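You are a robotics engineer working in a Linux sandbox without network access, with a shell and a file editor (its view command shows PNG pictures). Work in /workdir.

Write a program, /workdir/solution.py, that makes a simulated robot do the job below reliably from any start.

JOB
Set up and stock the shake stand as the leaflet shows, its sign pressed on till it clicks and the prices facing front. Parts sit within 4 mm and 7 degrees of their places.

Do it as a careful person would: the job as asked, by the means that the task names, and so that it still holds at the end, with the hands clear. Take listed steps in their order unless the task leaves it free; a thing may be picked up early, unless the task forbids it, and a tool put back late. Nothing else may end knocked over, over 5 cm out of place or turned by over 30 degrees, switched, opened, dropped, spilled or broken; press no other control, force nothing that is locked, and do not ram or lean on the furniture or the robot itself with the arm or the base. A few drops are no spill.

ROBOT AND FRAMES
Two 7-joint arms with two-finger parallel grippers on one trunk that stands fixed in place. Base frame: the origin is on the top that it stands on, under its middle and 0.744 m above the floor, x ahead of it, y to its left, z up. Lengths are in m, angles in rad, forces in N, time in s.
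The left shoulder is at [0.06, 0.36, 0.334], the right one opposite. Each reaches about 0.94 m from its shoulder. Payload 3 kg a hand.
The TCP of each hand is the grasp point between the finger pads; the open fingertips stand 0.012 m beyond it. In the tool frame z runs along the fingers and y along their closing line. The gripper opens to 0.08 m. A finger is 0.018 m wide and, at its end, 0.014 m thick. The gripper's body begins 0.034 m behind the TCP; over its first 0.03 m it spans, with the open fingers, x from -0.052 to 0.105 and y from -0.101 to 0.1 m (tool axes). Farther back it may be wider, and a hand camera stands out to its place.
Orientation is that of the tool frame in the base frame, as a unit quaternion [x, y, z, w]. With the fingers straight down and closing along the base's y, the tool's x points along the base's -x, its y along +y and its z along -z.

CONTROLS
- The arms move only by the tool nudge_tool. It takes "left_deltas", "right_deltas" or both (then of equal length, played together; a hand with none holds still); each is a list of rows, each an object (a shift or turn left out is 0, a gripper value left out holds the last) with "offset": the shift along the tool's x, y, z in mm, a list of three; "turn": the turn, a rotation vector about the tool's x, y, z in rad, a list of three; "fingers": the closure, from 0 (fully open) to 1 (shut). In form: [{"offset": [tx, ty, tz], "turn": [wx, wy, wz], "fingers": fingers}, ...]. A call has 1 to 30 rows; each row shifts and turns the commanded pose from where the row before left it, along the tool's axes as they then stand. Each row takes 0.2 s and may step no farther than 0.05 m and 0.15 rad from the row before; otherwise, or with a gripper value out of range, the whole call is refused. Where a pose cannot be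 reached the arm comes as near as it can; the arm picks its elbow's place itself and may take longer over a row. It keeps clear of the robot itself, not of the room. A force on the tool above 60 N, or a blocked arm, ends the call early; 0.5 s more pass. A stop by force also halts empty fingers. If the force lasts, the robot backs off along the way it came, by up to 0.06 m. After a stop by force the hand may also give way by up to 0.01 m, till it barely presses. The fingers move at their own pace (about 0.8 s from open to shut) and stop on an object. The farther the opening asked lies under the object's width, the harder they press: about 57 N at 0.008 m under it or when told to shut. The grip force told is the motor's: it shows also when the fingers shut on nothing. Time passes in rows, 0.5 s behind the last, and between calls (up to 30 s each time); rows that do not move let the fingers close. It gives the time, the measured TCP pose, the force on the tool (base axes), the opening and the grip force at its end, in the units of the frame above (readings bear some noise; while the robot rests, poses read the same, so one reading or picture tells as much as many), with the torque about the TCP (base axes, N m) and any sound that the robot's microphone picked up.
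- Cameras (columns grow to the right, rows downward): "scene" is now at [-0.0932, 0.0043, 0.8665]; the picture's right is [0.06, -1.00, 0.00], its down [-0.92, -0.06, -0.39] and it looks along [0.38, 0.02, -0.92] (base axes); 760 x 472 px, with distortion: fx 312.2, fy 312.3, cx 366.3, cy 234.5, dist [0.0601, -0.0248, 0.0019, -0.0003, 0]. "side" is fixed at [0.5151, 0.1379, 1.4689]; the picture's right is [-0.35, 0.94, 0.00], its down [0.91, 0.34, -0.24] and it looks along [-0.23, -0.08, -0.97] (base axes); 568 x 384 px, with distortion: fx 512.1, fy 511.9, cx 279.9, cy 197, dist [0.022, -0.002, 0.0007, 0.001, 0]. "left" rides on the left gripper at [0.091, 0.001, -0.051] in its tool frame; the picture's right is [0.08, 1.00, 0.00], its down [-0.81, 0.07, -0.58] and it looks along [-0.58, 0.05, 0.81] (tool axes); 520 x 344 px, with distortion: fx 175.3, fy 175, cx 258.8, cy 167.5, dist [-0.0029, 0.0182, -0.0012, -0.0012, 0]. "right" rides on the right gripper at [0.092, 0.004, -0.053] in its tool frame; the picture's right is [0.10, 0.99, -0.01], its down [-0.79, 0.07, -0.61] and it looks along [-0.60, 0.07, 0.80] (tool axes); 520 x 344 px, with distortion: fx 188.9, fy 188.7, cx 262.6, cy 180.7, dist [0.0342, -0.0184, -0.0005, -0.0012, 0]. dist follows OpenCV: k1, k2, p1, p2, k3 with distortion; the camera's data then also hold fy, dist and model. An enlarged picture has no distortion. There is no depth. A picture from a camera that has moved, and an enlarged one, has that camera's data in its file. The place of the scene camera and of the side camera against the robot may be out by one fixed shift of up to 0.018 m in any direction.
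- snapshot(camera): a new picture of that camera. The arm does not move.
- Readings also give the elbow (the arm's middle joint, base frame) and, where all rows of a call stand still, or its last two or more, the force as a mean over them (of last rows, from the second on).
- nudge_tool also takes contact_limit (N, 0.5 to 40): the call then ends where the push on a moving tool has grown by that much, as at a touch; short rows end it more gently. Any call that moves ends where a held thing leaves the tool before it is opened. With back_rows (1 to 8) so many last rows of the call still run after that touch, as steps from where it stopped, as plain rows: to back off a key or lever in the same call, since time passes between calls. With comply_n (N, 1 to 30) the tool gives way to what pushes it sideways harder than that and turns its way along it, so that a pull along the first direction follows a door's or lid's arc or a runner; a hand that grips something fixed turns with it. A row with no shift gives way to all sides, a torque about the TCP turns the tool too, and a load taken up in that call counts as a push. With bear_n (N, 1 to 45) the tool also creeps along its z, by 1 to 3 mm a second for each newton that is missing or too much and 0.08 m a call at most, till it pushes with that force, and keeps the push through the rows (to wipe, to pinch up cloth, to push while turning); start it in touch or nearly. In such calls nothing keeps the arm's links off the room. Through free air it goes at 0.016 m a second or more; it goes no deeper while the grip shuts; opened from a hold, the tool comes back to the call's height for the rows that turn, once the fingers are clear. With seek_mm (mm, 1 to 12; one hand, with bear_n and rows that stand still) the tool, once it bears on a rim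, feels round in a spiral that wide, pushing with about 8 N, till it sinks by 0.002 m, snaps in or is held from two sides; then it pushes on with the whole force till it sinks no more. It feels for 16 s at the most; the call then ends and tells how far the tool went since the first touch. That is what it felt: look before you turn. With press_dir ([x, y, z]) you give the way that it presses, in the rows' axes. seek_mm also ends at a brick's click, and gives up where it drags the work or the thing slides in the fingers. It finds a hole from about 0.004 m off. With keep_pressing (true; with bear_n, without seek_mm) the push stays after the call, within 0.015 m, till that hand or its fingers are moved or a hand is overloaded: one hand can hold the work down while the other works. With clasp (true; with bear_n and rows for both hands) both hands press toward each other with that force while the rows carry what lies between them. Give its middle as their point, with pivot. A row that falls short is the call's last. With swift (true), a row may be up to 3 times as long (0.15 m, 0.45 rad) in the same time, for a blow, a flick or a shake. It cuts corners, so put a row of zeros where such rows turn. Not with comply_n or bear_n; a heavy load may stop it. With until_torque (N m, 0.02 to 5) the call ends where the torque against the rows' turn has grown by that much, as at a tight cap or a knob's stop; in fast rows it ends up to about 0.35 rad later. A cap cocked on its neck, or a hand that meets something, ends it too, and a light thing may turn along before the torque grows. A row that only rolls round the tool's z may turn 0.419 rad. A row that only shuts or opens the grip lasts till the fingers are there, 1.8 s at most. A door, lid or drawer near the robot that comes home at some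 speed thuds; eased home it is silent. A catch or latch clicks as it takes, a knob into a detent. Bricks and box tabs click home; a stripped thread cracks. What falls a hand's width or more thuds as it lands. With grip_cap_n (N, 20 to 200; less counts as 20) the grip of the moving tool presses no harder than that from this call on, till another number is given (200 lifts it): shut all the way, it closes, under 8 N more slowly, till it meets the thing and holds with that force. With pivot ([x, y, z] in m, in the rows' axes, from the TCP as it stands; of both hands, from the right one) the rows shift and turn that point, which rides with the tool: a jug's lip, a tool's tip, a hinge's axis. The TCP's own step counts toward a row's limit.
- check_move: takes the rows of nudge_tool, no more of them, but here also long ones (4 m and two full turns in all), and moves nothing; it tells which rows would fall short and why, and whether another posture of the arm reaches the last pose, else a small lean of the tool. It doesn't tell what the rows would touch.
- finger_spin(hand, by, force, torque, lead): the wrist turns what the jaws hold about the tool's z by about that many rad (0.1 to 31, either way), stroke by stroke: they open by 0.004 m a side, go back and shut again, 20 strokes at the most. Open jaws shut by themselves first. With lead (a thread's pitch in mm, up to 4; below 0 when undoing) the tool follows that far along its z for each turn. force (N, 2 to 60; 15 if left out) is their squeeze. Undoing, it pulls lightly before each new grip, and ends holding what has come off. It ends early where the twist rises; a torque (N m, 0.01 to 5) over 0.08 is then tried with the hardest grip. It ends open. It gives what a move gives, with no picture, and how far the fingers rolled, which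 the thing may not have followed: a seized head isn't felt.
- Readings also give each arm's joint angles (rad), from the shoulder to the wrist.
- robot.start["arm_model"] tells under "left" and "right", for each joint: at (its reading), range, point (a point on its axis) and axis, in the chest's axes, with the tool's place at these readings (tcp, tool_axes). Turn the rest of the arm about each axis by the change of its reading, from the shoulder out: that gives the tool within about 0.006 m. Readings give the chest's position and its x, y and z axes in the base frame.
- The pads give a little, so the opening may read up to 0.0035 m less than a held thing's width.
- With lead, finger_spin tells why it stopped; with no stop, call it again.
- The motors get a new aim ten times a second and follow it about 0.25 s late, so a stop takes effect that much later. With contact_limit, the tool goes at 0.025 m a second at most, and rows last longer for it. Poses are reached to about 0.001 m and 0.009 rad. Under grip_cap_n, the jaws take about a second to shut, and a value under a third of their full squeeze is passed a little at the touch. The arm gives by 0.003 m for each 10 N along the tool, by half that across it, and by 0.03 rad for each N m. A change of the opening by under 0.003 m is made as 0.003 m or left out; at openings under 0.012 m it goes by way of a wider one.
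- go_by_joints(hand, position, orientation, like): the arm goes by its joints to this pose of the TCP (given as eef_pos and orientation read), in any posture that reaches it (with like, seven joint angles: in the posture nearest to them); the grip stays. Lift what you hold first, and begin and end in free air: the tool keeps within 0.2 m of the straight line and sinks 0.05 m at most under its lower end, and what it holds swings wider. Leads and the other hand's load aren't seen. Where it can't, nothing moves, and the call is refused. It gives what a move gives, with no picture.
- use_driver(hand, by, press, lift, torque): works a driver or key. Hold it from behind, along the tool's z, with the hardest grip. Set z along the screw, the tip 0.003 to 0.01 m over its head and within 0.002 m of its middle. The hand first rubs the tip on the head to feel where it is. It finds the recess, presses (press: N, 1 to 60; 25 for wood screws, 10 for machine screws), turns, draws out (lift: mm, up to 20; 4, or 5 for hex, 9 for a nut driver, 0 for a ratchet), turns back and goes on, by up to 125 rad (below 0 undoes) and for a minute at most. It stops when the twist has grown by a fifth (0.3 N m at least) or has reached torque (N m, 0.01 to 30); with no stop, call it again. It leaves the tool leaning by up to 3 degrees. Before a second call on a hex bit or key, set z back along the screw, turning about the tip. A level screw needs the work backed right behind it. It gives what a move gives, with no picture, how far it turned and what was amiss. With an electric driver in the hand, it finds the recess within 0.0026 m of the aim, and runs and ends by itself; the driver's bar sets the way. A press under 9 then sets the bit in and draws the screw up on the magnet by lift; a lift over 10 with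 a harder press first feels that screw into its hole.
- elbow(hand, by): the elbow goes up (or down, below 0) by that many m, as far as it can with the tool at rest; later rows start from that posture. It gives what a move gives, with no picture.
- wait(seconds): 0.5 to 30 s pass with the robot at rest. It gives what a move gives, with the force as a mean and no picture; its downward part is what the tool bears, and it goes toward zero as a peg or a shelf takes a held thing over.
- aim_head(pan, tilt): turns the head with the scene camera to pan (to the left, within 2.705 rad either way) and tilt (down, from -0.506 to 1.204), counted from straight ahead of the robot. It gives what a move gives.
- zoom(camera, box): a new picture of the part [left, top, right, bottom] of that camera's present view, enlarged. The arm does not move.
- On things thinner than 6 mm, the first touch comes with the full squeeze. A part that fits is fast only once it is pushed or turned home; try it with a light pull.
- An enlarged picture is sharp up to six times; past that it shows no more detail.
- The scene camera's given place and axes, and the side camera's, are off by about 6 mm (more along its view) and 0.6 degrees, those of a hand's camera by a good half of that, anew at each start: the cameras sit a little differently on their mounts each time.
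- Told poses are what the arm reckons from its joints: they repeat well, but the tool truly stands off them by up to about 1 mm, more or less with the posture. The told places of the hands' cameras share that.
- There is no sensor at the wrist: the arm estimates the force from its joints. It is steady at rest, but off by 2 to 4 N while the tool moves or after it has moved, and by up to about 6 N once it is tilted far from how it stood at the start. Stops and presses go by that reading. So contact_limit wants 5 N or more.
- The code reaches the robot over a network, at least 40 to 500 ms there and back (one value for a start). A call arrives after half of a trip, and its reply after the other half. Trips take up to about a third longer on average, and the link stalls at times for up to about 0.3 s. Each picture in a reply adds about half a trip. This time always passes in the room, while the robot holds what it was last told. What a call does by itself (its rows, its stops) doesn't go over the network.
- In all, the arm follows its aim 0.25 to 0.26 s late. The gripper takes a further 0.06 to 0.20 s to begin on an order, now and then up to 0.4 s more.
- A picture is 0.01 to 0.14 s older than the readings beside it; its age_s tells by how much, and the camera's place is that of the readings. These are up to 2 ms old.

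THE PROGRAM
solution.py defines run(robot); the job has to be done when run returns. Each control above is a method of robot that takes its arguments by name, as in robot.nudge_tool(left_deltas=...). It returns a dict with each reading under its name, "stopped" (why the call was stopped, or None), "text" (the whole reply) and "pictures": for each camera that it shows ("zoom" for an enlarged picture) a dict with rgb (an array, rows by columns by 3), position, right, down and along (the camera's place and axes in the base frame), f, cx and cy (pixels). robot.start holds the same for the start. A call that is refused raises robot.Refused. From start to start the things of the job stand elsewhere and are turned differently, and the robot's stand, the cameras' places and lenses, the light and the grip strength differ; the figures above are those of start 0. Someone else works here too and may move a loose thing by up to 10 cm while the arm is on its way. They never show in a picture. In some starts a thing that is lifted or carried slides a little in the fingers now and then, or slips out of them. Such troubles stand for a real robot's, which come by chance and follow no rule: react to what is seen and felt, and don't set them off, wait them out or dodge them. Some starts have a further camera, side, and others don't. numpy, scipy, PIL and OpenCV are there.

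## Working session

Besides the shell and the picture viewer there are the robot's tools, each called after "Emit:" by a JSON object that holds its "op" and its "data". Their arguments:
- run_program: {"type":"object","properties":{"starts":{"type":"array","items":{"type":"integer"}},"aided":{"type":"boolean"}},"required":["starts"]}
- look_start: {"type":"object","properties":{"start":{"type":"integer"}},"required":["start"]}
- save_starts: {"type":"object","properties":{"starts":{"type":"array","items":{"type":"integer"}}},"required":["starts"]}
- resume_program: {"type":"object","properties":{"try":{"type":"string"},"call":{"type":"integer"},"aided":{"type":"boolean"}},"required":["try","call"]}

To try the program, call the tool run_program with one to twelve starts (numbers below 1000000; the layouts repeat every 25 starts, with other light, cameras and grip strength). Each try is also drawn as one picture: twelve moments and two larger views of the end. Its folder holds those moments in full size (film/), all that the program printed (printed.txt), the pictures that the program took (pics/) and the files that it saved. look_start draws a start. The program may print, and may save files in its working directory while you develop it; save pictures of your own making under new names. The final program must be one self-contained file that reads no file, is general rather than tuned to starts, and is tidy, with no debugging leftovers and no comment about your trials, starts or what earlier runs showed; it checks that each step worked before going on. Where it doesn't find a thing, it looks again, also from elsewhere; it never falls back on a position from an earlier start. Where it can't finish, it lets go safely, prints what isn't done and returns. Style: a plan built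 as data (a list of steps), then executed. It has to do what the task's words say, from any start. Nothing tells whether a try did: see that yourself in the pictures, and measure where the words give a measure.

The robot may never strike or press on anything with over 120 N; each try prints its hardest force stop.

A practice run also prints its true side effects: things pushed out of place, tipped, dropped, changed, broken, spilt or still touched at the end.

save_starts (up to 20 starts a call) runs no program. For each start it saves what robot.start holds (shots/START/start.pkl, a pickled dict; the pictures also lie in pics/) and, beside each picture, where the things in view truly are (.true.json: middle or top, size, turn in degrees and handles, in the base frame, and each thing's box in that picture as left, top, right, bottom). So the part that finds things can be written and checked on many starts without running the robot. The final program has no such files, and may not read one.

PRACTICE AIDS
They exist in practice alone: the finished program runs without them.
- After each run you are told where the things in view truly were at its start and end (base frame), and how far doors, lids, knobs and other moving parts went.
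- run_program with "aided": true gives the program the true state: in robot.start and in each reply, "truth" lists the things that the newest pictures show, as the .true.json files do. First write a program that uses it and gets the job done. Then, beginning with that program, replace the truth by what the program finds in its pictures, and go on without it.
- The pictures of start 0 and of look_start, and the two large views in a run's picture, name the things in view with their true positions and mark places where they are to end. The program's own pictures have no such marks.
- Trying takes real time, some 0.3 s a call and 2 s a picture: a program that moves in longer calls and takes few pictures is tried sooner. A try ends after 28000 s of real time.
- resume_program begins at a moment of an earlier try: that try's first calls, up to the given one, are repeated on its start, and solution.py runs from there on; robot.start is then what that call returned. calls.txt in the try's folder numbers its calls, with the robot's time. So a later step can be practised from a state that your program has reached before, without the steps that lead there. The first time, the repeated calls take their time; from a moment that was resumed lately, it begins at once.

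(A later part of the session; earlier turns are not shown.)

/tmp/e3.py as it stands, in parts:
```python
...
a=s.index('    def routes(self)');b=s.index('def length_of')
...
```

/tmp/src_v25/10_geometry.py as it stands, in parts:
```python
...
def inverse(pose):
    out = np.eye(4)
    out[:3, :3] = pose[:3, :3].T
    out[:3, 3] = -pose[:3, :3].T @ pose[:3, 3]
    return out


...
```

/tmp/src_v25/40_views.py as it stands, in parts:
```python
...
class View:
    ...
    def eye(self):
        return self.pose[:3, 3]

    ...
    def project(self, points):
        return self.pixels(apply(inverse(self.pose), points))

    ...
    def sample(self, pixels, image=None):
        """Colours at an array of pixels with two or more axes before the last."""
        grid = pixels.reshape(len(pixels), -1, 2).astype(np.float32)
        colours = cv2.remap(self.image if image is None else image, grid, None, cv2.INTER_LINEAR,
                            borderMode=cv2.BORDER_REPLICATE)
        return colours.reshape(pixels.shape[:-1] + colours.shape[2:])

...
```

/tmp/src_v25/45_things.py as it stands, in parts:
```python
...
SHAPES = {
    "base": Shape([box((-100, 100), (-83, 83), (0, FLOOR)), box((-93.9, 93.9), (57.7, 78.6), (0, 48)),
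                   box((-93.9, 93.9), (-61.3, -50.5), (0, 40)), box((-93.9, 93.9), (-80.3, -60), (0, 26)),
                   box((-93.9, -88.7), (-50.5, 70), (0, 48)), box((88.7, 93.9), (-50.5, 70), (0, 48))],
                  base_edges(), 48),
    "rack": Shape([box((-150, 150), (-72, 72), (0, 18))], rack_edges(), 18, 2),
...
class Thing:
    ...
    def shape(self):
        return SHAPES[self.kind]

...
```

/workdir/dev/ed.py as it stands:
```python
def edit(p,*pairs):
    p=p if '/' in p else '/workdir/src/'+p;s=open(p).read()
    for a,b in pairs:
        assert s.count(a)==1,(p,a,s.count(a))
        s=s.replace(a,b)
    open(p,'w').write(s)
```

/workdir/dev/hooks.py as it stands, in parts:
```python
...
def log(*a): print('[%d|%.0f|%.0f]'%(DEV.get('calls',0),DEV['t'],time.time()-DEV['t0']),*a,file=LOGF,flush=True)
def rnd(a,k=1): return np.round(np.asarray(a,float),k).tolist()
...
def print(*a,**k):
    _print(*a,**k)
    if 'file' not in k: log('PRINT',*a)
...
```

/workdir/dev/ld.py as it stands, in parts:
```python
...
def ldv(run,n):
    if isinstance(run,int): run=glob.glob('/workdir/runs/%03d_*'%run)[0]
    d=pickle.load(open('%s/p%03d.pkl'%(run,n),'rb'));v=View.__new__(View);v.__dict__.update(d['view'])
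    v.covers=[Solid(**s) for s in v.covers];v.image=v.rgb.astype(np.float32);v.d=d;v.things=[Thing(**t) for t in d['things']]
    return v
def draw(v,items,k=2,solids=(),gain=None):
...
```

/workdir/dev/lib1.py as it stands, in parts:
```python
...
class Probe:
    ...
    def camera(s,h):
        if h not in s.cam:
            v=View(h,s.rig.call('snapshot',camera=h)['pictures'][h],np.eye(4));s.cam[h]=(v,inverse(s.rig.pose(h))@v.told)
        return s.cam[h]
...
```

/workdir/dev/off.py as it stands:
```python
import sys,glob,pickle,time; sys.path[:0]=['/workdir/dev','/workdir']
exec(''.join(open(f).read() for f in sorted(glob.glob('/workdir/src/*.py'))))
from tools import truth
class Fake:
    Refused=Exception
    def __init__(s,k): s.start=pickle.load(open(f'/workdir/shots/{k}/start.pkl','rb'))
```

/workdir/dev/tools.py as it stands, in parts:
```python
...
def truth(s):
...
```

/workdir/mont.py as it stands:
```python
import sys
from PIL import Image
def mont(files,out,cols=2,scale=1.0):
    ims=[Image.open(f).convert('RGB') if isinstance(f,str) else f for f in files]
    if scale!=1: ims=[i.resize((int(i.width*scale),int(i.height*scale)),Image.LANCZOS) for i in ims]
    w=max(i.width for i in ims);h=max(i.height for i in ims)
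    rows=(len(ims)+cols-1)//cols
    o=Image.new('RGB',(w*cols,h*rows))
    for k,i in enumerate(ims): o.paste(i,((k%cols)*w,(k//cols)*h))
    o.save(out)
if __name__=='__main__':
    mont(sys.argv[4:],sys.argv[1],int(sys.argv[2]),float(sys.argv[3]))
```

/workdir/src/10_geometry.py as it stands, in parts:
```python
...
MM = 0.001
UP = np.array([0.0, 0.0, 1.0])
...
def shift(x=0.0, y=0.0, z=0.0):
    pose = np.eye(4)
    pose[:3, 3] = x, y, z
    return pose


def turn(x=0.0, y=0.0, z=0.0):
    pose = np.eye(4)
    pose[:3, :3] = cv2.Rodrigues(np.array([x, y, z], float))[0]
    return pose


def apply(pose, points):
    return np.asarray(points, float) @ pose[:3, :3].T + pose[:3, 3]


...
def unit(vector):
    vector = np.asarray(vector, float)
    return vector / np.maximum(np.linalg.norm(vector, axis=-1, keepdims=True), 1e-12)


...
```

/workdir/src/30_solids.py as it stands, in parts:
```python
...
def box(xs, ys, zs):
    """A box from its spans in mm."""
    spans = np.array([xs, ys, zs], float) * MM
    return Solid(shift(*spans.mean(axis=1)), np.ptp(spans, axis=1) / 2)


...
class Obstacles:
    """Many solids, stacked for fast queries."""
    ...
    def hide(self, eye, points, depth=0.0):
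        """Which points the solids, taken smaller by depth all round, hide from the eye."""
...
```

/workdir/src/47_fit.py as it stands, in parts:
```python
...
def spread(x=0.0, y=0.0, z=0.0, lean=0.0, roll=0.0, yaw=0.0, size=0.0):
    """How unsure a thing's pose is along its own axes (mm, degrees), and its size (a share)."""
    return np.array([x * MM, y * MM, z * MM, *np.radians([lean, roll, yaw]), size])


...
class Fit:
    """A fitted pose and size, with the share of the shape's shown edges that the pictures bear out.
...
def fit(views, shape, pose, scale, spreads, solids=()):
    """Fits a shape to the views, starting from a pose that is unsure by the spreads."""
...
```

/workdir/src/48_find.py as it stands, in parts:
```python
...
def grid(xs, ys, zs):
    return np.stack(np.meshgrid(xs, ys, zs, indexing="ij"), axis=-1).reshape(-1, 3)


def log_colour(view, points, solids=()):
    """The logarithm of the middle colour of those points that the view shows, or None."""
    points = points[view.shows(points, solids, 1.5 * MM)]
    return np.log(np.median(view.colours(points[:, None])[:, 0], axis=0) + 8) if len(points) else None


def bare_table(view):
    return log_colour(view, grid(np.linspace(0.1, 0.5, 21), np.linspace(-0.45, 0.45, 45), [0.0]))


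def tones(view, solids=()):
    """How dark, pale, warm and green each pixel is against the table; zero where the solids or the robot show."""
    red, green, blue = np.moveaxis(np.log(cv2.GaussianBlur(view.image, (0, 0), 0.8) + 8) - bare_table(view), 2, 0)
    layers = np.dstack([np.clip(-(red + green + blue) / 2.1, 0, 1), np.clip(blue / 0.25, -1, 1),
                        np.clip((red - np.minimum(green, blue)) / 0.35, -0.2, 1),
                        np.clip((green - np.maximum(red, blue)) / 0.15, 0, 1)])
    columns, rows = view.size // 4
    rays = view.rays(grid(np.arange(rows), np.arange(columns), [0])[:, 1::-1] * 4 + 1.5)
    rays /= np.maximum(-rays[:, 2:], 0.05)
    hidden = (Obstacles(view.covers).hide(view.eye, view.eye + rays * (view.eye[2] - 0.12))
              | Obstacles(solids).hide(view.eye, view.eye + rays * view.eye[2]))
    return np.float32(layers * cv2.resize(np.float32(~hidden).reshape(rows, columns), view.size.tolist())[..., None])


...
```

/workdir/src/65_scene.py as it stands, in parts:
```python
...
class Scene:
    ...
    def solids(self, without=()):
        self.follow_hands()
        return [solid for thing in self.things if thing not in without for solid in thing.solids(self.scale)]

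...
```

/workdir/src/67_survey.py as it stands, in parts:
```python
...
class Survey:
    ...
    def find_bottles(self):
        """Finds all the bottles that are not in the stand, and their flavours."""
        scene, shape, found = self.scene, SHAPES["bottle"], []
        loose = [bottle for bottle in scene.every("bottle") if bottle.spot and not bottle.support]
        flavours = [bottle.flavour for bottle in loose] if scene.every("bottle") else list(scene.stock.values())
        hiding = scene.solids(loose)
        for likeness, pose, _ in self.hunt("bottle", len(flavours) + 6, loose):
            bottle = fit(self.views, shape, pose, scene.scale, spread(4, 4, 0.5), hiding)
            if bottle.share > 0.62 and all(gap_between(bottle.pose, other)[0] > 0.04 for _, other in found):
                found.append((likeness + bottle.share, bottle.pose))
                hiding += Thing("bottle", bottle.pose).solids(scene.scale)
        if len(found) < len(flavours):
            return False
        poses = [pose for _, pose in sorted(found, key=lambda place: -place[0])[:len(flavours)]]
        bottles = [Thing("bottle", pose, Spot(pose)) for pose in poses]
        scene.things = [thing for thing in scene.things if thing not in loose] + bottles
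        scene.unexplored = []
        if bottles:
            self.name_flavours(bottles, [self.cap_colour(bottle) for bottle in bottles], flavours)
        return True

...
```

```bash
cd /workdir && cat > dev/drops.py <<'E'
exec(open('/workdir/dev/ld.py').read())
def drops(run=33):
    out=[]
    for r in sorted(glob.glob('/workdir/runs/%03d_*'%run)):
        for l in open(r+'/log.txt'):
            if 'DROPPED' in l: d=eval(l.split('DROPPED')[1]);d['run']=r;out.append(d)
    return out
E
cat > /tmp/a.py <<'E'
exec(open('/workdir/dev/drops.py').read())
D=drops();print(len(D),[ (i,d['kind'][0],d['run'][-2:]) for i,d in enumerate(D) if d['kind'] in('sign','divider')])
last={}
for d in D:
    if d['kind']=='ticket': last[d['run']]=d
mont([draw(ldv(d['run'],d['views'][0]),[],1) for d in last.values()],'/tmp/m.png',3)
E
OMP_NUM_THREADS=1 python /tmp/a.py
```

```text
50 [(0, 's', '26'), (1, 'd', '26'), (8, 's', '28'), (9, 'd', '28'), (10, 'd', '28'), (17, 's', '29'), (18, 'd', '29'), (25, 'd', '32'), (26, 'd', '32'), (33, 's', '34'), (34, 'd', '34'), (41, 's', '37'), (42, 'd', '37'), (43, 'd', '37')]
```

View /tmp/m.png

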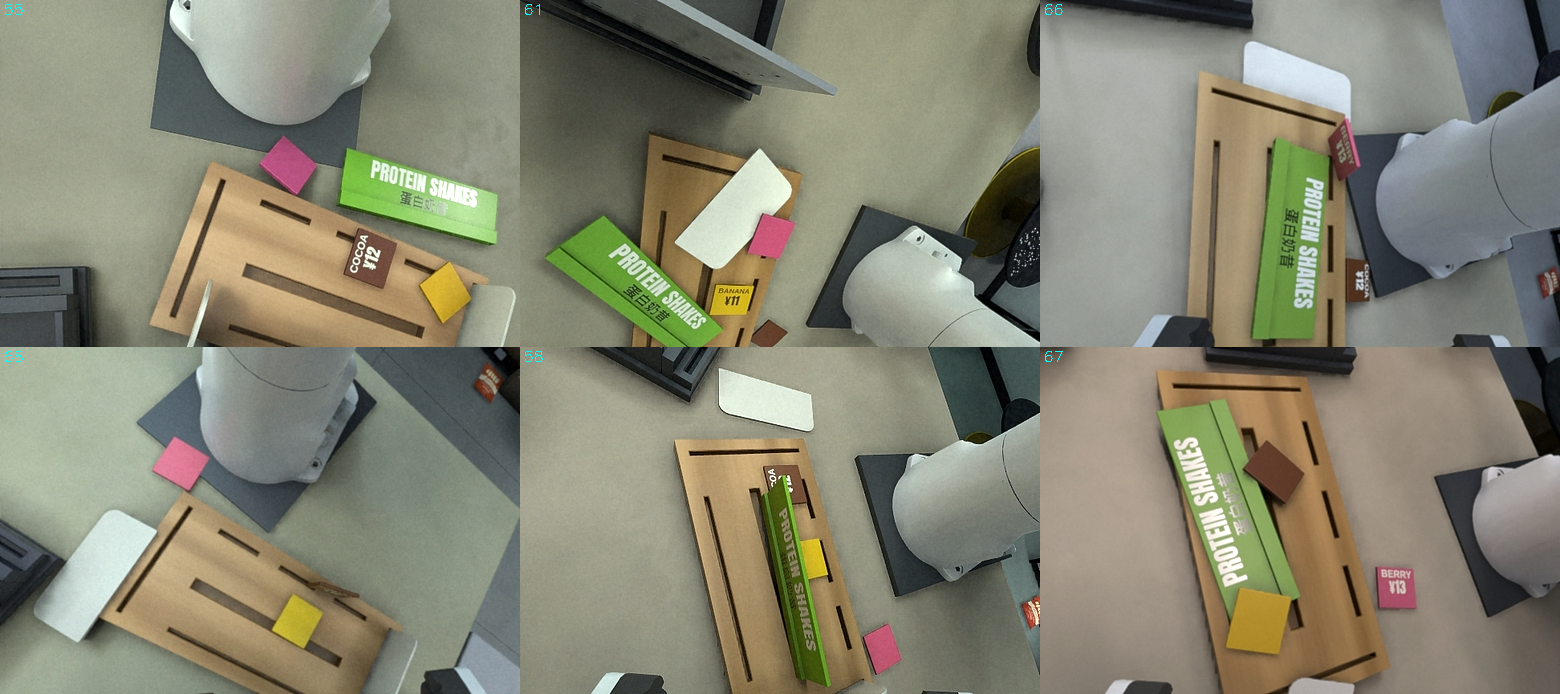

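```bash
cd /workdir && cat >> dev/drops.py <<'E'
def with_truth(D):
    seen={}
    for d in D:
        start=[np.array(eval('['+l.split('[')[1].split(']')[0]+']')) for l in open(d['run']+'/truth.txt') if int(l.split()[0])<30 and d['kind'] in l]
        old=seen.setdefault((d['run'],d['kind']),start)
        new=[t for t in d['truth'] if all(np.linalg.norm(t[0]-o)>0.004 for o in old)]
        d['new']=new;old+=[np.array(t[0]) for t in new]
        d['true']=min(new or d['truth'],key=lambda t:np.linalg.norm(np.subtract(t[0],d['at'])[:2])) if d['truth'] else None
    return D
E
cat > /tmp/a.py <<'E'
exec(open('/workdir/dev/drops.py').read())
D=with_truth(drops());tab={}
def lc(c): return np.array([c.mean(),c[0]-c[1],c[1]-c[2]])
for r in sorted({d['run'] for d in D}):
    V=[ldv(r,n) for n in (1,2,3,4)]
    for v in V: tab[r,v.camera]=bare_table(v)
    print(r[-2:],[(v.camera[0],rnd(lc(bare_table(v)),2)) for v in V], [(v.camera[0],rnd(lc(bare_table(v)),2)) for d in [d for d in D if d['run']==r][-4:] for v in [ldv(r,d['views'][0])]])
R={}
for d in D:
    if d['kind']=='bottle' or not d['true']: continue
    for n in d['views'][:1]:
        v=ldv(d['run'],n);c=log_colour(v,d['true'][0]+grid(*[np.linspace(-.012,.012,7)]*2,[0]))
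        if c is not None: R.setdefault(d['kind'],[]).append((rnd(lc(c-tab[d['run'],v.camera]),2),d['true'][2]))
for k,v in R.items(): print(k,sorted(v,key=lambda x:x[0][2]))
print([(d['kind'][0],round(np.linalg.norm(np.subtract(d['true'][0],d['at'])[:2])*1000),d['true'][2]) for d in D if d['true']])
E
OMP_NUM_THREADS=1 python /tmp/a.py | tr -d "'"; cat /tmp/t23.out
```

```text
26 [(r, [4.77, 0.03, -0.0]), (r, [4.68, 0.04, -0.01]), (l, [4.49, -0.07, 0.11]), (l, [4.63, -0.08, 0.1])] [(l, [4.75, 0.01, 0.21]), (l, [4.76, 0.01, 0.17]), (r, [4.87, -0.04, 0.13]), (r, [5.0, -0.04, 0.09])]
28 [(r, [4.88, 0.01, 0.01]), (r, [4.86, -0.0, 0.01]), (l, [4.81, -0.01, 0.06]), (l, [4.88, -0.01, 0.05])] [(l, [4.69, -0.0, 0.21]), (r, [4.9, -0.05, 0.16]), (l, [4.72, -0.01, 0.18]), (l, [4.76, -0.01, 0.18])]
29 [(r, [4.79, -0.03, 0.06]), (r, [4.67, -0.03, 0.07]), (l, [4.54, 0.02, 0.03]), (l, [4.62, 0.0, 0.01])] [(l, [4.7, 0.02, 0.19]), (l, [4.5, -0.0, 0.09]), (l, [4.7, -0.02, 0.06]), (l, [4.57, -0.01, 0.16])]
32 [(r, [4.84, -0.07, 0.06]), (r, [4.74, -0.07, 0.05]), (l, [4.65, -0.02, 0.09]), (l, [4.67, -0.03, 0.09])] [(l, [4.76, 0.04, 0.15]), (l, [4.65, -0.05, 0.13]), (r, [4.86, -0.05, 0.09]), (l, [4.74, -0.04, 0.11])]
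34 [(r, [4.68, -0.02, 0.03]), (r, [4.65, -0.02, 0.03]), (l, [4.66, 0.04, 0.08]), (l, [4.55, 0.02, 0.08])] [(l, [4.58, 0.02, 0.15]), (r, [4.76, -0.02, 0.12]), (l, [4.59, 0.02, 0.13]), (l, [4.42, 0.04, 0.16])]
37 [(r, [4.73, -0.01, 0.13]), (r, [4.58, -0.01, 0.13]), (l, [4.51, 0.1, 0.08]), (l, [4.49, 0.06, 0.09])] [(l, [4.65, 0.08, 0.15]), (r, [4.73, 0.08, 0.07]), (r, [4.67, 0.08, 0.07]), (l, [4.11, 0.09, 0.14])]
sign [([0.13, -0.11, 0.1], 94), ([-0.25, -0.34, 0.71], 94), ([-0.95, -0.24, 0.78], 0), ([-0.81, -0.24, 0.82], 0), ([-0.1, -0.34, 0.87], 94)]
divider [([0.42, -0.06, -0.08], 110), ([0.1, -0.04, -0.08], 86), ([0.4, -0.06, -0.06], 90), ([0.48, -0.06, -0.01], 90), ([0.17, -0.06, 0.02], 90), ([-0.04, 0.06, 0.03], 16), ([0.37, -0.03, 0.04], 90), ([-0.21, 0.14, 0.08], 6)]
ticket [([-0.02, 0.82, -0.5], 90), ([-0.21, 0.79, -0.34], 86), ([-0.1, 0.7, -0.32], 90), ([0.12, 0.58, -0.28], 90), ([0.16, 0.36, -0.17], 90), ([-0.48, 0.36, -0.06], 0), ([-0.45, 0.09, 0.08], 116), ([-0.21, 0.26, 0.11], 90), ([-0.65, 0.34, 0.14], 80), ([-0.07, 0.03, 0.18], 90), ([-0.63, 0.19, 0.23], 0), ([-0.88, 0.48, 0.4], 90), ([0.04, 0.06, 0.75], 90), ([-0.12, 0.15, 0.86], 91), ([-0.09, 0.24, 0.92], 90), ([-0.16, 0.1, 0.93], 90), ([-0.31, 0.1, 1.33], 90), ([-0.37, 0.16, 1.47], 90)]
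[(s, 112, 94), (d, 69, 16), (t, 69, 90), (t, 64, 90), (t, 5, 90), (b, 132, 90), (b, 0, 0), (b, 109, 90), (s, 12, 94), (d, 60, 90), (d, 26, 90), (t, 22, 90), (t, 94, 90), (t, 13, 86), (b, 1, 0), (b, 81, 90), (b, 1, 0), (s, 0, 0), (d, 52, 90), (t, 202, 90), (t, 56, 116), (t, 4, 0), (b, 74, 90), (b, 78, 90), (b, 34, 0), (d, 3, 6), (d, 45, 110), (t, 67, 90), (t, 33, 0), (t, 136, 90), (b, 1, 0), (b, 1, 0), (b, 17, 0), (s, 10, 0), (d, 60, 90), (t, 72, 90), (t, 88, 90), (t, 197, 90), (b, 617, 0), (b, 1, 0), (b, 94, 90), (s, 39, 94), (d, 50, 86), (d, 210, 90), (t, 41, 91), (t, 49, 80), (t, 136, 90), (b, 1, 0), (b, 79, 90), (b, 1, 0)]
20 ([527.0, 75.0], 96) -> [[-75.0, 15.0]] [([423.0, -84.0], [400.0, -160.0]), ('left', [-35.0, 67.0], np.float64(4.7))] 174s
```

```bash
cd /workdir && sed -n 1,100p src/30_solids.py; sed -n 113,130p src/30_solids.py
```

```text
# ---------------------------------------------------------------------------
# Solids, and the shapes of the robot's body and hands
# ---------------------------------------------------------------------------

@dataclass
class Solid:
    """A box, or a cylinder about its z axis, given by its middle and half sizes."""
    pose: np.ndarray
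    half: np.ndarray
    round: bool = False

    def placed(self, pose, scale=1.0):
        own = self.pose.copy()
        own[:3, 3] *= scale
        return Solid(pose @ own, self.half * scale, self.round)

    def grown(self, margin):
        return Solid(self.pose, self.half + margin, self.round)

    def points(self, spacing=0.025):
        """Points spread over the solid."""
        xs, ys, zs = (np.linspace(-h, h, int(2 * h / spacing) + 2) for h in self.half)
        if self.round:
            ring = np.linspace(0, 2 * np.pi, 10, endpoint=False)
            grid = [(self.half[0] * np.cos(a), self.half[0] * np.sin(a), z) for a in ring for z in zs]
        else:
            grid = list(itertools.product(xs, ys, zs))
        return apply(self.pose, grid)


def box(xs, ys, zs):
    """A box from its spans in mm."""
    spans = np.array([xs, ys, zs], float) * MM
    return Solid(shift(*spans.mean(axis=1)), np.ptp(spans, axis=1) / 2)


def drum(radius, zs, x=0, y=0):
    """An upright cylinder from its measures in mm."""
    solid = box((x - radius, x + radius), (y - radius, y + radius), zs)
    solid.round = True
    return solid


class Obstacles:
    """Many solids, stacked for fast queries."""

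    def __init__(self, solids):
        self.axes = np.array([s.pose[:3, :3] for s in solids], np.float32).reshape(-1, 3, 3)
        self.offsets = np.array([s.pose[:3, 3] @ s.pose[:3, :3] for s in solids], np.float32).reshape(-1, 3)
        self.half = np.array([s.half for s in solids], np.float32).reshape(-1, 3)
        self.round = np.array([s.round for s in solids], bool)

    def local(self, points):
        flat = np.asarray(points, np.float32).reshape(-1, 3)
        return [flat @ self.axes[:, :, k].T - self.offsets[:, k] for k in range(3)]

    def distance(self, points):
        """Signed distance from each point to the nearest solid."""
        x, y, z = self.local(points)
        x[:, self.round] = np.hypot(x[:, self.round], y[:, self.round])
        y[:, self.round] = 0
        x, y, z = (np.abs(v) - self.half[:, k] for k, v in enumerate((x, y, z)))
        outside = np.sqrt(sum(np.maximum(v, 0) ** 2 for v in (x, y, z)))
        inside = np.minimum(np.maximum(np.maximum(x, y), z), 0)
        return (outside + inside).min(axis=1, initial=9.0).reshape(np.shape(points)[:-1])

    def hide(self, eye, points, depth=0.0):
        """Which points the solids, taken smaller by depth all round, hide from the eye."""
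        ends, origin = self.local(points), self.local(eye)
        ways = [end - o for end, o in zip(ends, origin)]
        half = self.half - depth
        enter, leave = np.zeros_like(ways[0]), np.ones_like(ways[0])
        for k in range(3):
            way = np.where(np.abs(ways[k]) < 1e-9, 1e-9, ways[k])
            a, b = (-half[:, k] - origin[k]) / way, (half[:, k] - origin[k]) / way
            enter, leave = np.maximum(enter, np.minimum(a, b)), np.minimum(leave, np.maximum(a, b))
        square = np.maximum(ways[0] ** 2 + ways[1] ** 2, 1e-12)
        nearest = -(origin[0] * ways[0] + origin[1] * ways[1]) / square
        spread = nearest ** 2 - (origin[0] ** 2 + origin[1] ** 2 - half[:, 0] ** 2) / square
        spread = np.sqrt(np.maximum(spread, 0))
        enter = np.where(self.round, np.maximum(enter, nearest - spread), enter)
        leave = np.where(self.round, np.minimum(leave, nearest + spread), leave)
        return (leave > enter).any(axis=1)


def ball_grid(xs, ys, zs, radius):
    return [(x, y, z, radius) for x in xs for y in ys for z in zs]


# Balls (x, y, z, radius) in the tool frame: the gripper's body, the block on it and its camera.
HAND_BALLS = MM * np.array(
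    ball_grid([0], np.linspace(-83, 83, 9), [-53, -71, -90], 20)
    + ball_grid([-14, 14], np.linspace(-96, 96, 13), [-39], 5)
    + ball_grid([-48], [-12, 0, 12], [-49, -63, -77], 5) + ball_grid([-34], [-9, 9], [-52], 7)
    + [(92, 0, -66, 22), (66, 0, -78, 10), (45, 0, -86, 12)], float)

FINGER_SWEEP = MM * np.array(ball_grid([0], np.linspace(-45, 45, 7), [0], 12)
                             + ball_grid([0], np.linspace(-55, 55, 7), [-22], 12), float)
def finger_solids(opening):
    gap = opening / 2 / MM
    return [box(xs, (side * (gap + near), side * (gap + far)), zs) for side in (-1, 1)
            for xs, near, far, zs in (((-9, 9), 0, 15, (-6, 12)), ((-10, 10), 8, 21, (-14, -6)),
                                      ((-11, 11), 12, 27, (-34, -14)))]


def feet_solids(arms):
    foot = (drum(75, (0, 45)), drum(60, (0, 260)),
            box((-155, -10), (-95, 95), (0, 45)), box((-140, 0), (-65, 65), (0, 140)))
    return [solid.placed(shift(*arm.shoulder[:2])) for arm in arms for solid in foot]


def trunk_solids(arms):
    """The head, its pole and the feet of the arms."""
    lean = shift(z=0.1) @ turn(y=-0.23)
    return [drum(60, (0, 60)), box((-130, 62), (-25, 25), (50, 112)), drum(25, (0, 850)).placed(lean),
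            drum(170, (740, 1400)).placed(shift(-0.14)), *feet_solids(arms)]
```

```bash
cd /workdir && python - <<'E'
exec(open('/workdir/dev/ed.py').read())
edit('48_find.py',('''def tones(view, solids=()):''','''def pixels_showing(view, solids, above=0.0):
    """Which pixels show those parts of the solids that are above a height."""
    columns, rows = view.size // 4
    rays = view.rays(grid(np.arange(rows), np.arange(columns), [0])[:, 1::-1] * 4 + 1.5)
    rays /= np.maximum(-rays[:, 2:], 0.05)
    shown = Obstacles(solids).hide(view.eye, view.eye + rays * (view.eye[2] - above))
    return cv2.resize(np.float32(shown).reshape(rows, columns), view.size.tolist()) > 0.5


def tones(view, solids=()):'''),('''    columns, rows = view.size // 4
    rays = view.rays(grid(np.arange(rows), np.arange(columns), [0])[:, 1::-1] * 4 + 1.5)
    rays /= np.maximum(-rays[:, 2:], 0.05)
    hidden = (Obstacles(view.covers).hide(view.eye, view.eye + rays * (view.eye[2] - 0.12))
              | Obstacles(solids).hide(view.eye, view.eye + rays * view.eye[2]))
    return np.float32(layers * cv2.resize(np.float32(~hidden).reshape(rows, columns), view.size.tolist())[..., None])
''','''    hidden = pixels_showing(view, view.covers, 0.12) | pixels_showing(view, solids)
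    return np.float32(layers * ~hidden[..., None])
'''))
E
cat > src/49_strays.py <<'E'


# ---------------------------------------------------------------------------
# Finding a part that has fallen, however it lies
# ---------------------------------------------------------------------------

# How much differences in the logarithms of red, green and blue count: those of brightness count little.
HUE = np.array([(0.15, 1, 0), (0.15, -1, 0.7), (0.15, 0, -0.7)])


class Clues:
    """What a view shows of a sought part: pixels that have its paints rather than their backdrop's, and edges."""

    def __init__(self, view, paints, backdrops, known):
        self.view = view
        colours = np.log(cv2.GaussianBlur(view.image, (0, 0), 0.9) + 8)
        free = ~pixels_showing(view, [*view.covers, *known])
        behind = np.zeros_like(colours)
        zones = [pixels_showing(view, solids) & free for solids in backdrops]
        for number, zone in enumerate(zones):
            bare = zone & ~np.any(zones[number + 1:], axis=0)
            behind[zone | (not number)] = np.median(colours[bare if bare.any() else free], axis=0)
            if not number:
                table = behind[0, 0].copy()
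        unlike = np.min([np.linalg.norm((colours - table - paint) @ HUE, axis=2) for paint in paints], axis=0)
        novel = np.minimum(np.linalg.norm((colours - behind) @ HUE, axis=2), 0.45)
        self.paint = np.float32(np.clip(2 * (novel - unlike) / (novel + unlike + 0.05), -0.7, 1) * free)
        dy, dx = np.gradient(colours, axis=(0, 1))
        power = (dx * dx + dy * dy).sum(axis=2)
        ways = np.dstack([(dx * dx - dy * dy).sum(axis=2), 2 * (dx * dy).sum(axis=2)])
        self.edges = np.float32(ways * (free / (power + 25 * np.median(power) + 1e-6))[..., None])
        self.layers = None

    def blur(self, width):
        """Readies the sums of paint along the rows, and the edges spread over a width (m)."""
        pixels = max(width * self.view.focal[0] / self.view.eye[2], 0.5)
        edges = cv2.GaussianBlur(self.edges, (0, 0), pixels) * np.hypot(1, 0.6 * pixels)
        edges /= np.maximum(np.linalg.norm(edges, axis=2, keepdims=True), 1)
        edges[[0, -1]] = edges[:, [0, -1]] = self.paint[[0, -1]] = 0
        self.layers = np.float32(np.dstack([np.cumsum(self.paint, axis=1) - self.paint / 2, edges]))

    def support(self, corners):
        """How well the view bears out each of many rectangles in the room: by the paint in it and the edges round it."""
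        view, sides = self.view, np.linalg.norm(corners[0, 1:3] - corners[0, :2], axis=1)
        pixels = view.project(corners)
        steps = np.roll(pixels, -1, axis=1) - pixels
        sampled = view.sample(pixels[:, :, None] + np.linspace(0.06, 0.94, 8)[:, None] * steps[:, :, None], self.layers)
        sums, straight, slant = np.moveaxis(sampled.mean(axis=2), 2, 0)
        dx, dy = np.moveaxis(steps, 2, 0)
        paint = (sums * dy).sum(axis=1) * np.sign(dx[:, 0] * dy[:, 1] - dy[:, 0] * dx[:, 1])
        edges = ((straight * (dy * dy - dx * dx) - 2 * slant * dx * dy) / (np.hypot(dx, dy) + 1e-6)).sum(axis=1)
        pixel = np.maximum(apply(inverse(view.pose), corners.mean(axis=1))[:, 2], 0) / view.focal[0]
        return paint * pixel ** 2 / sides.prod() + edges * pixel / (2 * sides.sum())


def hunt_fallen(clues, shape, scale, table, near, reach, count):
    """The likeliest poses of a part in any attitude, within reach of a place: (likeness, pose), best first."""
    chance, half = np.random.default_rng(0), scale * np.array([shape.solids[0].half[0], shape.height * MM / 2])
    corners = np.array([(-1, -1), (1, -1), (1, 1), (-1, 1)]) * half
    lowest = table + scale * shape.solids[0].half[1]

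    def likeness(middles, attitudes):
        axes, total = attitudes.as_matrix()[:, :, ::2], 0
        for clue in clues:
            if shape.flanks:
                axes[:, :, 0] = unit(np.cross(axes[:, :, 1], middles - clue.view.eye))
            total += clue.support(middles[:, None] + corners @ np.swapaxes(axes, 1, 2)) / len(clues)
        sunk = table - middles[:, 2] + np.abs(axes[:, 2]) @ half
        return total - 40 * np.maximum(sunk, 0) - (np.linalg.norm((middles - near)[:, :2], axis=1) / reach) ** 4

    middles = []
    for clue in clues:
        weights = np.maximum(cv2.GaussianBlur(clue.paint, (0, 0), 2), 0.02).ravel() ** 2
        rows, columns = np.divmod(chance.choice(weights.size, 30000 // len(clues), p=weights / weights.sum()),
                                  clue.view.size[0])
        rays = clue.view.rays(np.c_[columns, rows])
        heights = lowest + chance.choice([0, 0.02, 0.1], len(rays)) * np.sqrt(chance.random(len(rays)))
        middles.append(clue.view.eye + rays * ((heights - clue.view.eye[2]) / np.minimum(rays[:, 2], -0.05))[:, None])
    middles = np.concatenate(middles)
    leans = chance.normal(size=(len(middles), 3)) * chance.choice([0, 0.3, 2], (len(middles), 1))
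    attitudes = (Rotation.from_rotvec(np.outer(chance.uniform(0, 2 * np.pi, len(middles)), UP))
                 * Rotation.from_rotvec(leans + [np.pi / 2, 0, 0]))
    for width, kept in zip(np.geomspace(0.2 * half.min(), 0.5 * MM, 7), (900, 500, 300, 200, 120, 80, 60)):
        for clue in clues:
            clue.blur(width)
        scores = likeness(middles, attitudes)
        order = np.argsort(-scores)
        cells = np.unique(np.round(middles[order] / (0.25 * half.min())), axis=0, return_index=True)[1]
        best = order[np.sort(cells)[:kept]]
        for _ in range(3):
            parents = np.repeat(best, 24)
            moves = chance.normal(size=(len(parents), 6)) * chance.choice([0, 1.5 * width], (len(parents), 6))
            moves[::24] = 0
            middles = middles[parents] + moves[:, :3]
            attitudes = attitudes[parents] * Rotation.from_rotvec(moves[:, 3:] / [half[1], half.max(), half[0]])
            scores = likeness(middles, attitudes)
            best = scores.reshape(-1, 24).argmax(axis=1) + np.arange(0, len(parents), 24)
        middles, attitudes, scores = middles[best], attitudes[best], scores[best]
    found = []
    while len(found) < count and scores.max() > 0:
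        best = np.argmax(scores)
        pose = shift(*middles[best]) @ turn(*attitudes[best].as_rotvec()) @ shift(z=-half[1])
        found.append((scores[best], pose))
        scores[np.linalg.norm(middles - middles[best], axis=1) < 0.1 * reach] = 0
    return found
E
cat > dev/t37.py <<'E'
exec(open('/workdir/dev/drops.py').read())
def rgb(L,a,b): g=L-(a-b)/3;return np.array([g+a,g,g-b])
PAINTS={'sign':[rgb(-.3,-.3,.75)],'divider':[rgb(.35,-.05,-.03)],'bottle':[rgb(.3,-.05,-.03)],'ticket':[]}
D=with_truth(drops());ims=[];caps={}
for i,d in enumerate(D):
    if d['kind'] not in sys.argv[1:]: continue
    V=[ldv(d['run'],n) for n in d['views']];v=V[0];s=v.d['scale']
    if d['run'] not in caps:
        L=eval([l for l in open(d['run']+'/log.txt') if 'name_flavours' in l][0].split('->')[1]);caps[d['run']]={f:np.array(c) for f,_,c in L}
    paints=PAINTS[d['kind']]+([caps[d['run']][d['flavour']]] if d['flavour'] is not None else [])
    sol=lambda f:[x for t in v.things if f(t.kind) for x in t.solids(s)]
    t=time.time()
    C=[Clues(x,paints,[[box((140,600),(-420,550),(-50,10))],sol(lambda k:k=='rack'),sol(lambda k:k=='base')],sol(lambda k:k not in('rack','base'))) for x in V]
    R=hunt_fallen(C,SHAPES[d['kind']],s,v.d['table'],d['at'],0.35,3);h=SHAPES[d['kind']].height*s*MM/2
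    print(i,d['kind'],d['true'][2],round(np.linalg.norm(np.subtract(d['true'][0],d['at'])[:2])*1000),['%.2f e%.0f t%.0f'%(a,np.linalg.norm((p@shift(z=h))[:3,3]-d['true'][0])/MM,np.degrees(np.arccos(p[2,2]))) for a,p in R],'%.0fs'%(time.time()-t),flush=True)
    v.n=i;a=draw(v,[(SHAPES[d['kind']],p,s) for _,p in R[:1]],1);b=Image.fromarray(np.uint8(128+127*C[0].paint))
    ims+=[a.resize((390,258)),b.resize((390,258))]
mont(ims[:20],'/tmp/m.png',4)
E
OMP_NUM_THREADS=1 python dev/t37.py divider
```

```text
<string>:1: SyntaxWarning: 'tuple' object is not callable; perhaps you missed a comma?
Traceback (most recent call last):
  File "/workdir/dev/t37.py", line 9, in <module>
    L=eval([l for l in open(d['run']+'/log.txt') if 'name_flavours' in l][0].split('->')[1]);caps[d['run']]={f:np.array(c) for f,_,c in L}
  File "<string>", line 1, in <module>
TypeError: 'tuple' object is not callable
```

View /tmp/m.png

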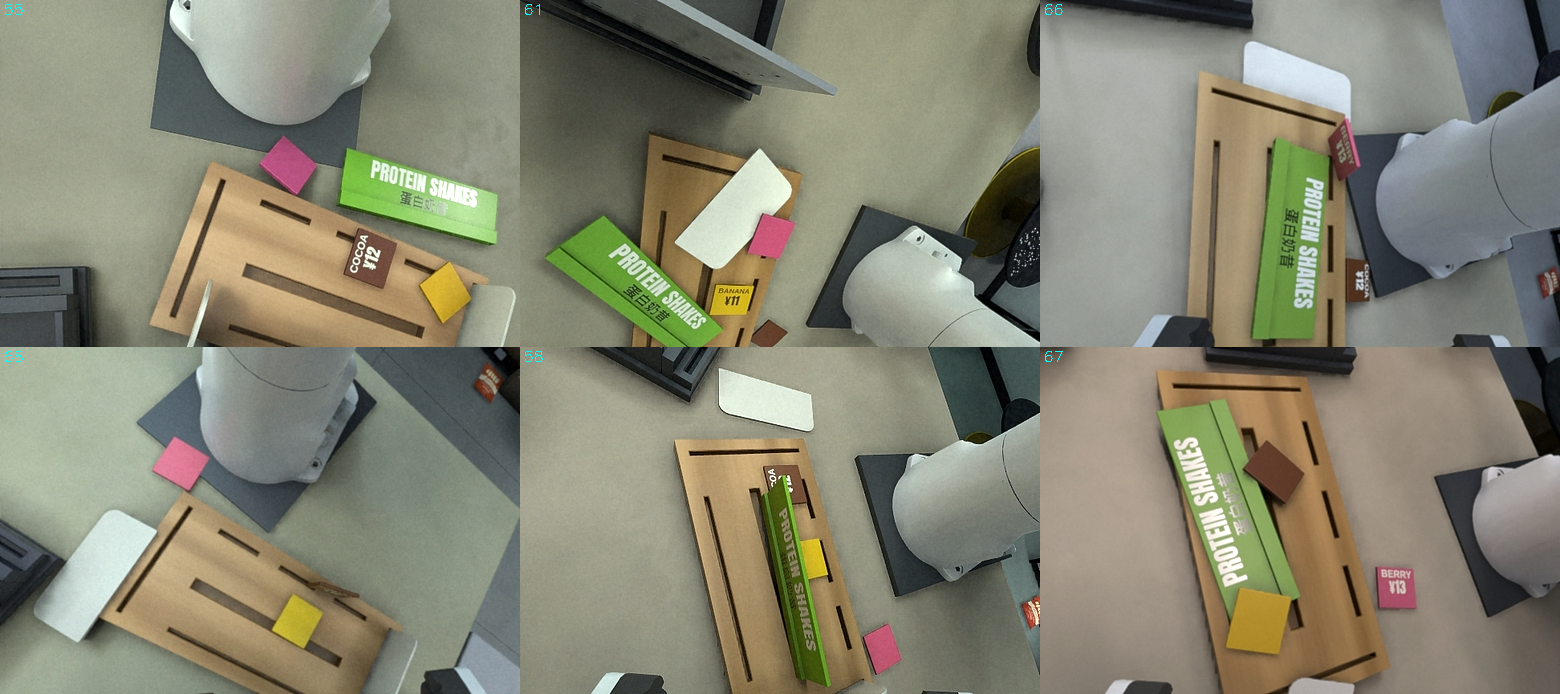

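```bash
cd /workdir && sed -i "s/\[0\].split('->')\[1\])/[0].split('->')[1].replace(') (','),('))/" dev/t37.py && OMP_NUM_THREADS=1 python dev/t37.py divider 2>&1 | tr -d "'"
```

```text
1 divider 16 69 [0.53 e256 t98, 0.48 e241 t14, 0.43 e10 t154] 3s
9 divider 90 60 [1.31 e3 t98, 0.77 e153 t98, 0.71 e183 t101] 3s
10 divider 90 26 [1.80 e1 t90, 0.84 e53 t93, 0.75 e48 t59] 3s
18 divider 90 52 [1.27 e5 t80, 0.65 e40 t17, 0.47 e43 t137] 3s
25 divider 6 3 [0.58 e3 t7, 0.50 e183 t11, 0.49 e150 t2] 3s
26 divider 110 45 [1.28 e2 t110, 0.70 e42 t20, 0.59 e50 t70] 3s
34 divider 90 60 [1.63 e3 t91, 0.63 e40 t156, 0.49 e81 t32] 3s
42 divider 86 50 [0.82 e1 t87, 0.61 e191 t98, 0.48 e226 t78] 3s
43 divider 90 210 [1.07 e3 t90, 0.79 e42 t6, 0.67 e250 t38] 4s
```

```bash
cd /workdir && cat >> src/49_strays.py <<'E'


def upended(shape, scale, quarters):
    """Turns a part in its own plane, about its middle."""
    middle = shift(z=shape.height / 2 * scale * MM)
    return middle @ turn(y=quarters * np.pi / 2) @ inverse(middle)


def fit_fallen(views, shape, pose, scale, solids):
    """Fits a part that lies about at a pose, whichever end is its top."""
    squarish = abs(2 * shape.solids[0].half[0] / (shape.height * MM) - 1) < 0.2
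    fits = []
    for quarters in range(0, 4, 1 if squarish else 2):
        found = Fit(pose @ upended(shape, scale, quarters), scale)
        for share in (1, 0.5, 0.25):
            found = fit(views, shape, found.pose, scale, share * spread(3, 3, 3, 5, 3, 0 if shape.flanks else 3), solids)
        fits.append(found)
    return max(fits, key=lambda found: found.share)
E
python - <<'E'
exec(open('/workdir/dev/ed.py').read())
edit('dev/t37.py',('''    print(i,''','''    F=[fit_fallen(V,SHAPES[d['kind']],p,s,sol(lambda k:True)) for a,p in R];R=[((a,f.share,f.firmness),f.pose) for (a,p),f in zip(R,F)];R.sort(key=lambda r:-r[0][1]-0.3*r[0][0])
    print(i,'''),("'%.2f e%.0f t%.0f'%(a,","'%.2f/%.2f/%.2f e%.0f t%.0f'%(*a,"),("d['kind'],d['true'][2]","d['kind'][0],d['true'][2]"))
E
OMP_NUM_THREADS=1 python dev/t37.py divider sign ticket bottle 2>&1 | tr -d "'"; cat /tmp/t23.out
```

```text
0 s 94 112 [1.15/0.83/0.77 e2 t94, 0.71/0.64/0.59 e44 t12, 0.75/0.62/0.31 e38 t94] 7s
1 d 16 69 [0.53/0.78/0.76 e256 t97, 0.48/0.76/0.38 e251 t15, 0.43/0.68/0.44 e10 t156] 5s
2 t 90 69 [0.88/1.00/1.00 e1 t89, 0.44/0.59/0.43 e76 t143, 0.46/0.55/0.46 e59 t172] 6s
3 t 90 64 [0.51/0.94/0.93 e0 t91, 0.49/0.67/0.39 e95 t99, 0.53/0.61/0.33 e36 t12] 6s
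4 t 90 5 [1.46/0.84/0.79 e1 t90, 0.51/0.50/0.39 e32 t86, 0.25/0.44/0.41 e76 t92] 7s
5 b 90 132 [0.65/0.99/0.99 e1 t90, 0.54/0.83/0.66 e274 t89, 0.40/0.77/0.67 e35 t105] 4s
6 b 0 0 [0.41/0.59/0.45 e212 t90, 0.51/0.37/0.32 e164 t92, 0.41/0.30/0.10 e185 t78] 4s
7 b 90 109 [0.90/0.94/0.88 e2 t90, 0.51/0.64/0.49 e49 t89, 0.59/0.53/0.21 e46 t97] 5s
8 s 94 12 [1.19/0.91/0.86 e1 t94, 0.66/0.67/0.36 e38 t94, 0.59/0.64/0.22 e37 t94] 7s
9 d 90 60 [1.31/1.00/1.00 e1 t89, 0.77/0.87/0.66 e152 t90, 0.71/0.72/0.45 e181 t98] 5s
10 d 90 26 [1.80/1.00/1.00 e1 t91, 0.84/0.67/0.46 e50 t91, 0.75/0.53/0.38 e47 t56] 4s
11 t 90 22 [0.77/1.00/1.00 e1 t90, 0.47/0.75/0.30 e206 t104, 0.47/0.71/0.31 e132 t47] 5s
12 t 90 94 [1.58/0.98/0.98 e1 t89, 0.48/0.67/0.62 e135 t167, 0.51/0.59/0.36 e142 t69] 6s
13 t 86 13 [1.30/0.97/0.96 e1 t85, 0.78/0.99/0.99 e167 t90, 0.44/0.66/0.30 e181 t16] 6s
14 b 0 1 [0.80/0.63/0.45 e113 t89, 0.71/0.64/0.50 e159 t105, 0.71/0.50/0.21 e106 t89] 5s
15 b 90 81 [0.93/0.99/0.98 e0 t89, 0.77/0.76/0.61 e206 t97, 0.55/0.49/0.13 e190 t91] 5s
16 b 0 1 [0.38/0.97/0.96 e208 t89, 0.23/0.71/0.72 e6 t5, 0.17/0.47/0.41 e211 t88] 5s
17 s 0 0 [0.72/0.90/0.90 e1 t0, 0.46/0.69/0.50 e34 t1, 0.48/0.66/0.45 e52 t1] 7s
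18 d 90 52 [1.27/0.84/0.74 e4 t100, 0.65/0.45/0.43 e41 t25, 0.47/0.41/0.22 e34 t138] 5s
19 t 90 202 [1.54/0.94/0.92 e1 t91, 0.46/0.73/0.48 e306 t127, 0.56/0.49/0.34 e28 t77] 7s
20 t 116 56 [0.77/0.80/0.77 e2 t65, 0.56/0.75/0.56 e113 t19, 0.57/0.62/0.35 e167 t84] 6s
21 t 0 4 [0.51/0.97/0.96 e1 t179, 0.45/0.72/0.54 e173 t69, 0.29/0.76/0.57 e100 t79] 6s
22 b 90 74 [0.75/0.96/0.94 e1 t90, 0.33/0.64/0.54 e243 t95, 0.66/0.45/0.00 e40 t89] 5s
23 b 90 78 [0.69/0.91/0.90 e1 t90, 0.55/0.60/0.42 e111 t116, 0.54/0.58/0.19 e115 t122] 5s
24 b 0 34 [0.35/1.00/1.00 e198 t99, 0.34/0.64/0.30 e182 t77, 0.27/0.66/0.62 e227 t125] 5s
25 d 6 3 [0.58/0.94/0.83 e1 t6, 0.50/0.79/0.55 e183 t11, 0.49/0.67/0.25 e152 t0] 5s
26 d 110 45 [1.28/0.84/0.77 e0 t110, 0.70/0.52/0.24 e50 t16, 0.59/0.48/0.15 e47 t112] 5s
27 t 90 67 [1.23/0.99/0.99 e2 t90, 0.36/0.58/0.53 e46 t29, 0.36/0.56/0.45 e70 t144] 6s
28 t 0 33 [0.43/1.00/1.00 e56 t90, 0.47/0.67/0.57 e9 t8, 0.41/0.59/0.36 e147 t97] 6s
29 t 90 136 [1.62/0.87/0.81 e1 t89, 0.52/0.42/0.33 e29 t117, 0.41/0.41/0.32 e78 t34] 6s
30 b 0 1 [0.57/0.73/0.68 e190 t91, 0.81/0.58/0.51 e223 t90, 0.63/0.63/0.57 e211 t91] 5s
31 b 0 1 [0.31/0.39/0.16 e154 t90, 0.33/0.35/0.18 e116 t91, 0.31/0.35/0.11 e126 t98] 5s
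32 b 0 17 [0.76/0.41/0.32 e168 t119, 0.84/0.34/0.30 e206 t120, 0.76/0.35/0.01 e235 t65] 5s
33 s 0 10 [0.70/0.92/0.78 e1 t0, 0.55/0.79/0.41 e29 t0, 0.53/0.74/0.46 e33 t0] 7s
34 d 90 60 [1.63/0.93/0.90 e2 t89, 0.63/0.50/0.45 e41 t156, 0.49/0.46/0.29 e82 t32] 5s
35 t 90 72 [0.49/0.85/0.66 e37 t150, 0.52/0.81/0.55 e63 t20, 0.49/0.79/0.68 e96 t6] 7s
36 t 90 88 [0.56/0.93/0.82 e4 t93, 0.52/0.79/0.52 e62 t29, 0.49/0.74/0.51 e122 t146] 7s
37 t 90 197 [1.36/0.87/0.79 e1 t89, 0.40/0.79/0.31 e354 t38, 0.37/0.53/0.21 e60 t66] 6s
38 b 0 617 [0.86/0.61/0.56 e639 t88, 0.92/0.59/0.35 e680 t115, 0.77/0.59/0.54 e653 t29] 5s
39 b 0 1 [0.28/0.78/0.78 e5 t5, 0.26/0.78/0.57 e251 t95, 0.24/0.61/0.00 e279 t90] 4s
40 b 90 94 [0.82/0.97/0.95 e1 t89, 0.63/0.76/0.62 e296 t93, 0.47/0.53/0.14 e279 t92] 5s
41 s 94 39 [1.29/0.85/0.83 e1 t94, 0.88/0.58/0.18 e41 t159, 0.81/0.57/0.35 e48 t159] 7s
42 d 86 50 [0.82/1.00/1.00 e1 t85, 0.61/0.85/0.73 e190 t88, 0.48/0.69/0.36 e219 t97] 5s
43 d 90 210 [1.07/0.94/0.92 e1 t90, 0.67/0.71/0.41 e253 t145, 0.79/0.59/0.51 e44 t4] 5s
44 t 91 41 [1.41/0.89/0.79 e1 t90, 0.49/0.54/0.42 e37 t72, 0.43/0.44/0.32 e64 t110] 6s
45 t 80 49 [1.10/0.89/0.85 e0 t79, 0.48/0.63/0.45 e101 t134, 0.48/0.60/0.45 e93 t79] 6s
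46 t 90 136 [0.89/0.89/0.84 e3 t92, 0.43/0.68/0.32 e340 t85, 0.43/0.51/0.40 e72 t18] 7s
47 b 0 1 [0.23/0.81/0.76 e185 t92, 0.17/0.51/0.16 e184 t23, 0.18/0.39/0.29 e141 t89] 5s
48 b 90 79 [0.75/0.97/0.95 e1 t90, 0.55/0.56/0.53 e40 t97, 0.54/0.29/0.12 e262 t83] 5s
49 b 0 1 [1.15/0.61/0.45 e188 t89, 0.62/0.56/0.49 e169 t49, 0.58/0.54/0.50 e187 t134] 5s
20 ([527.0, 75.0], 96) -> [[-75.0, 15.0]] [([423.0, -84.0], [400.0, -160.0]), ('left', [-35.0, 67.0], np.float64(4.7))] 174s
    p:R0.3 s:R0.5 d:L1.2 d:R1.2 b:L0.8 b:L0.8 b:L0.9 b:L0.4 b:L1.1 b:L1.6 t:L1.9 t:R2.3 t:R2.4
19 ([352.0, 153.0], -80) -> [] [] 41s
    p:L0.7 s:L0.7 d:L1.1 d:L1.4 b:R0.5 b:R0.8 b:L0.7 b:R0.9 b:L0.7 b:L0.9 t:L2.7 t:L1.3R3.7 t:L2.1
21 ([241.0, -214.0], 87) -> [] [] 52s
    p:L0.7 s:L2.4 d:L1.0 d:L0.8 b:R1.5 b:R1.8 b:R1.0 b:R1.4 b:R1.0 b:R1.1 t:R1.5 t:R1.5 t:L1.5
23 ([472.0, -32.0], -162) -> [] [] 42s
    p:R0.7 s:R0.5 d:R1.0 d:L1.8 b:L0.6 b:L1.4 b:L0.7 b:R0.5 b:R0.4 b:R0.5 t:R3.2 t:R1.7 t:R3.4
0 ([211.0, 8.0], 61) -> [] [] 61s
    p:R1.9 s:L1.7 d:R0.8 d:L1.4 b:L0.5 b:L0.8 b:L0.9 b:R5.7 b:L0.9 b:R1.5 t:L2.0 t:L2.2 t:L1.9
1 ([378.0, 145.0], -81) -> [] [] 76s
    p:L1.1 s:L0.8 d:R1.1 d:L1.2 b:R0.9 b:L1.0 b:L0.9 b:R0.6 b:R0.3 b:L3.7 t:L3.0 t:L7.5 t:L2.2
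2 ([374.0, 146.0], -8) -> [] [] 51s
```

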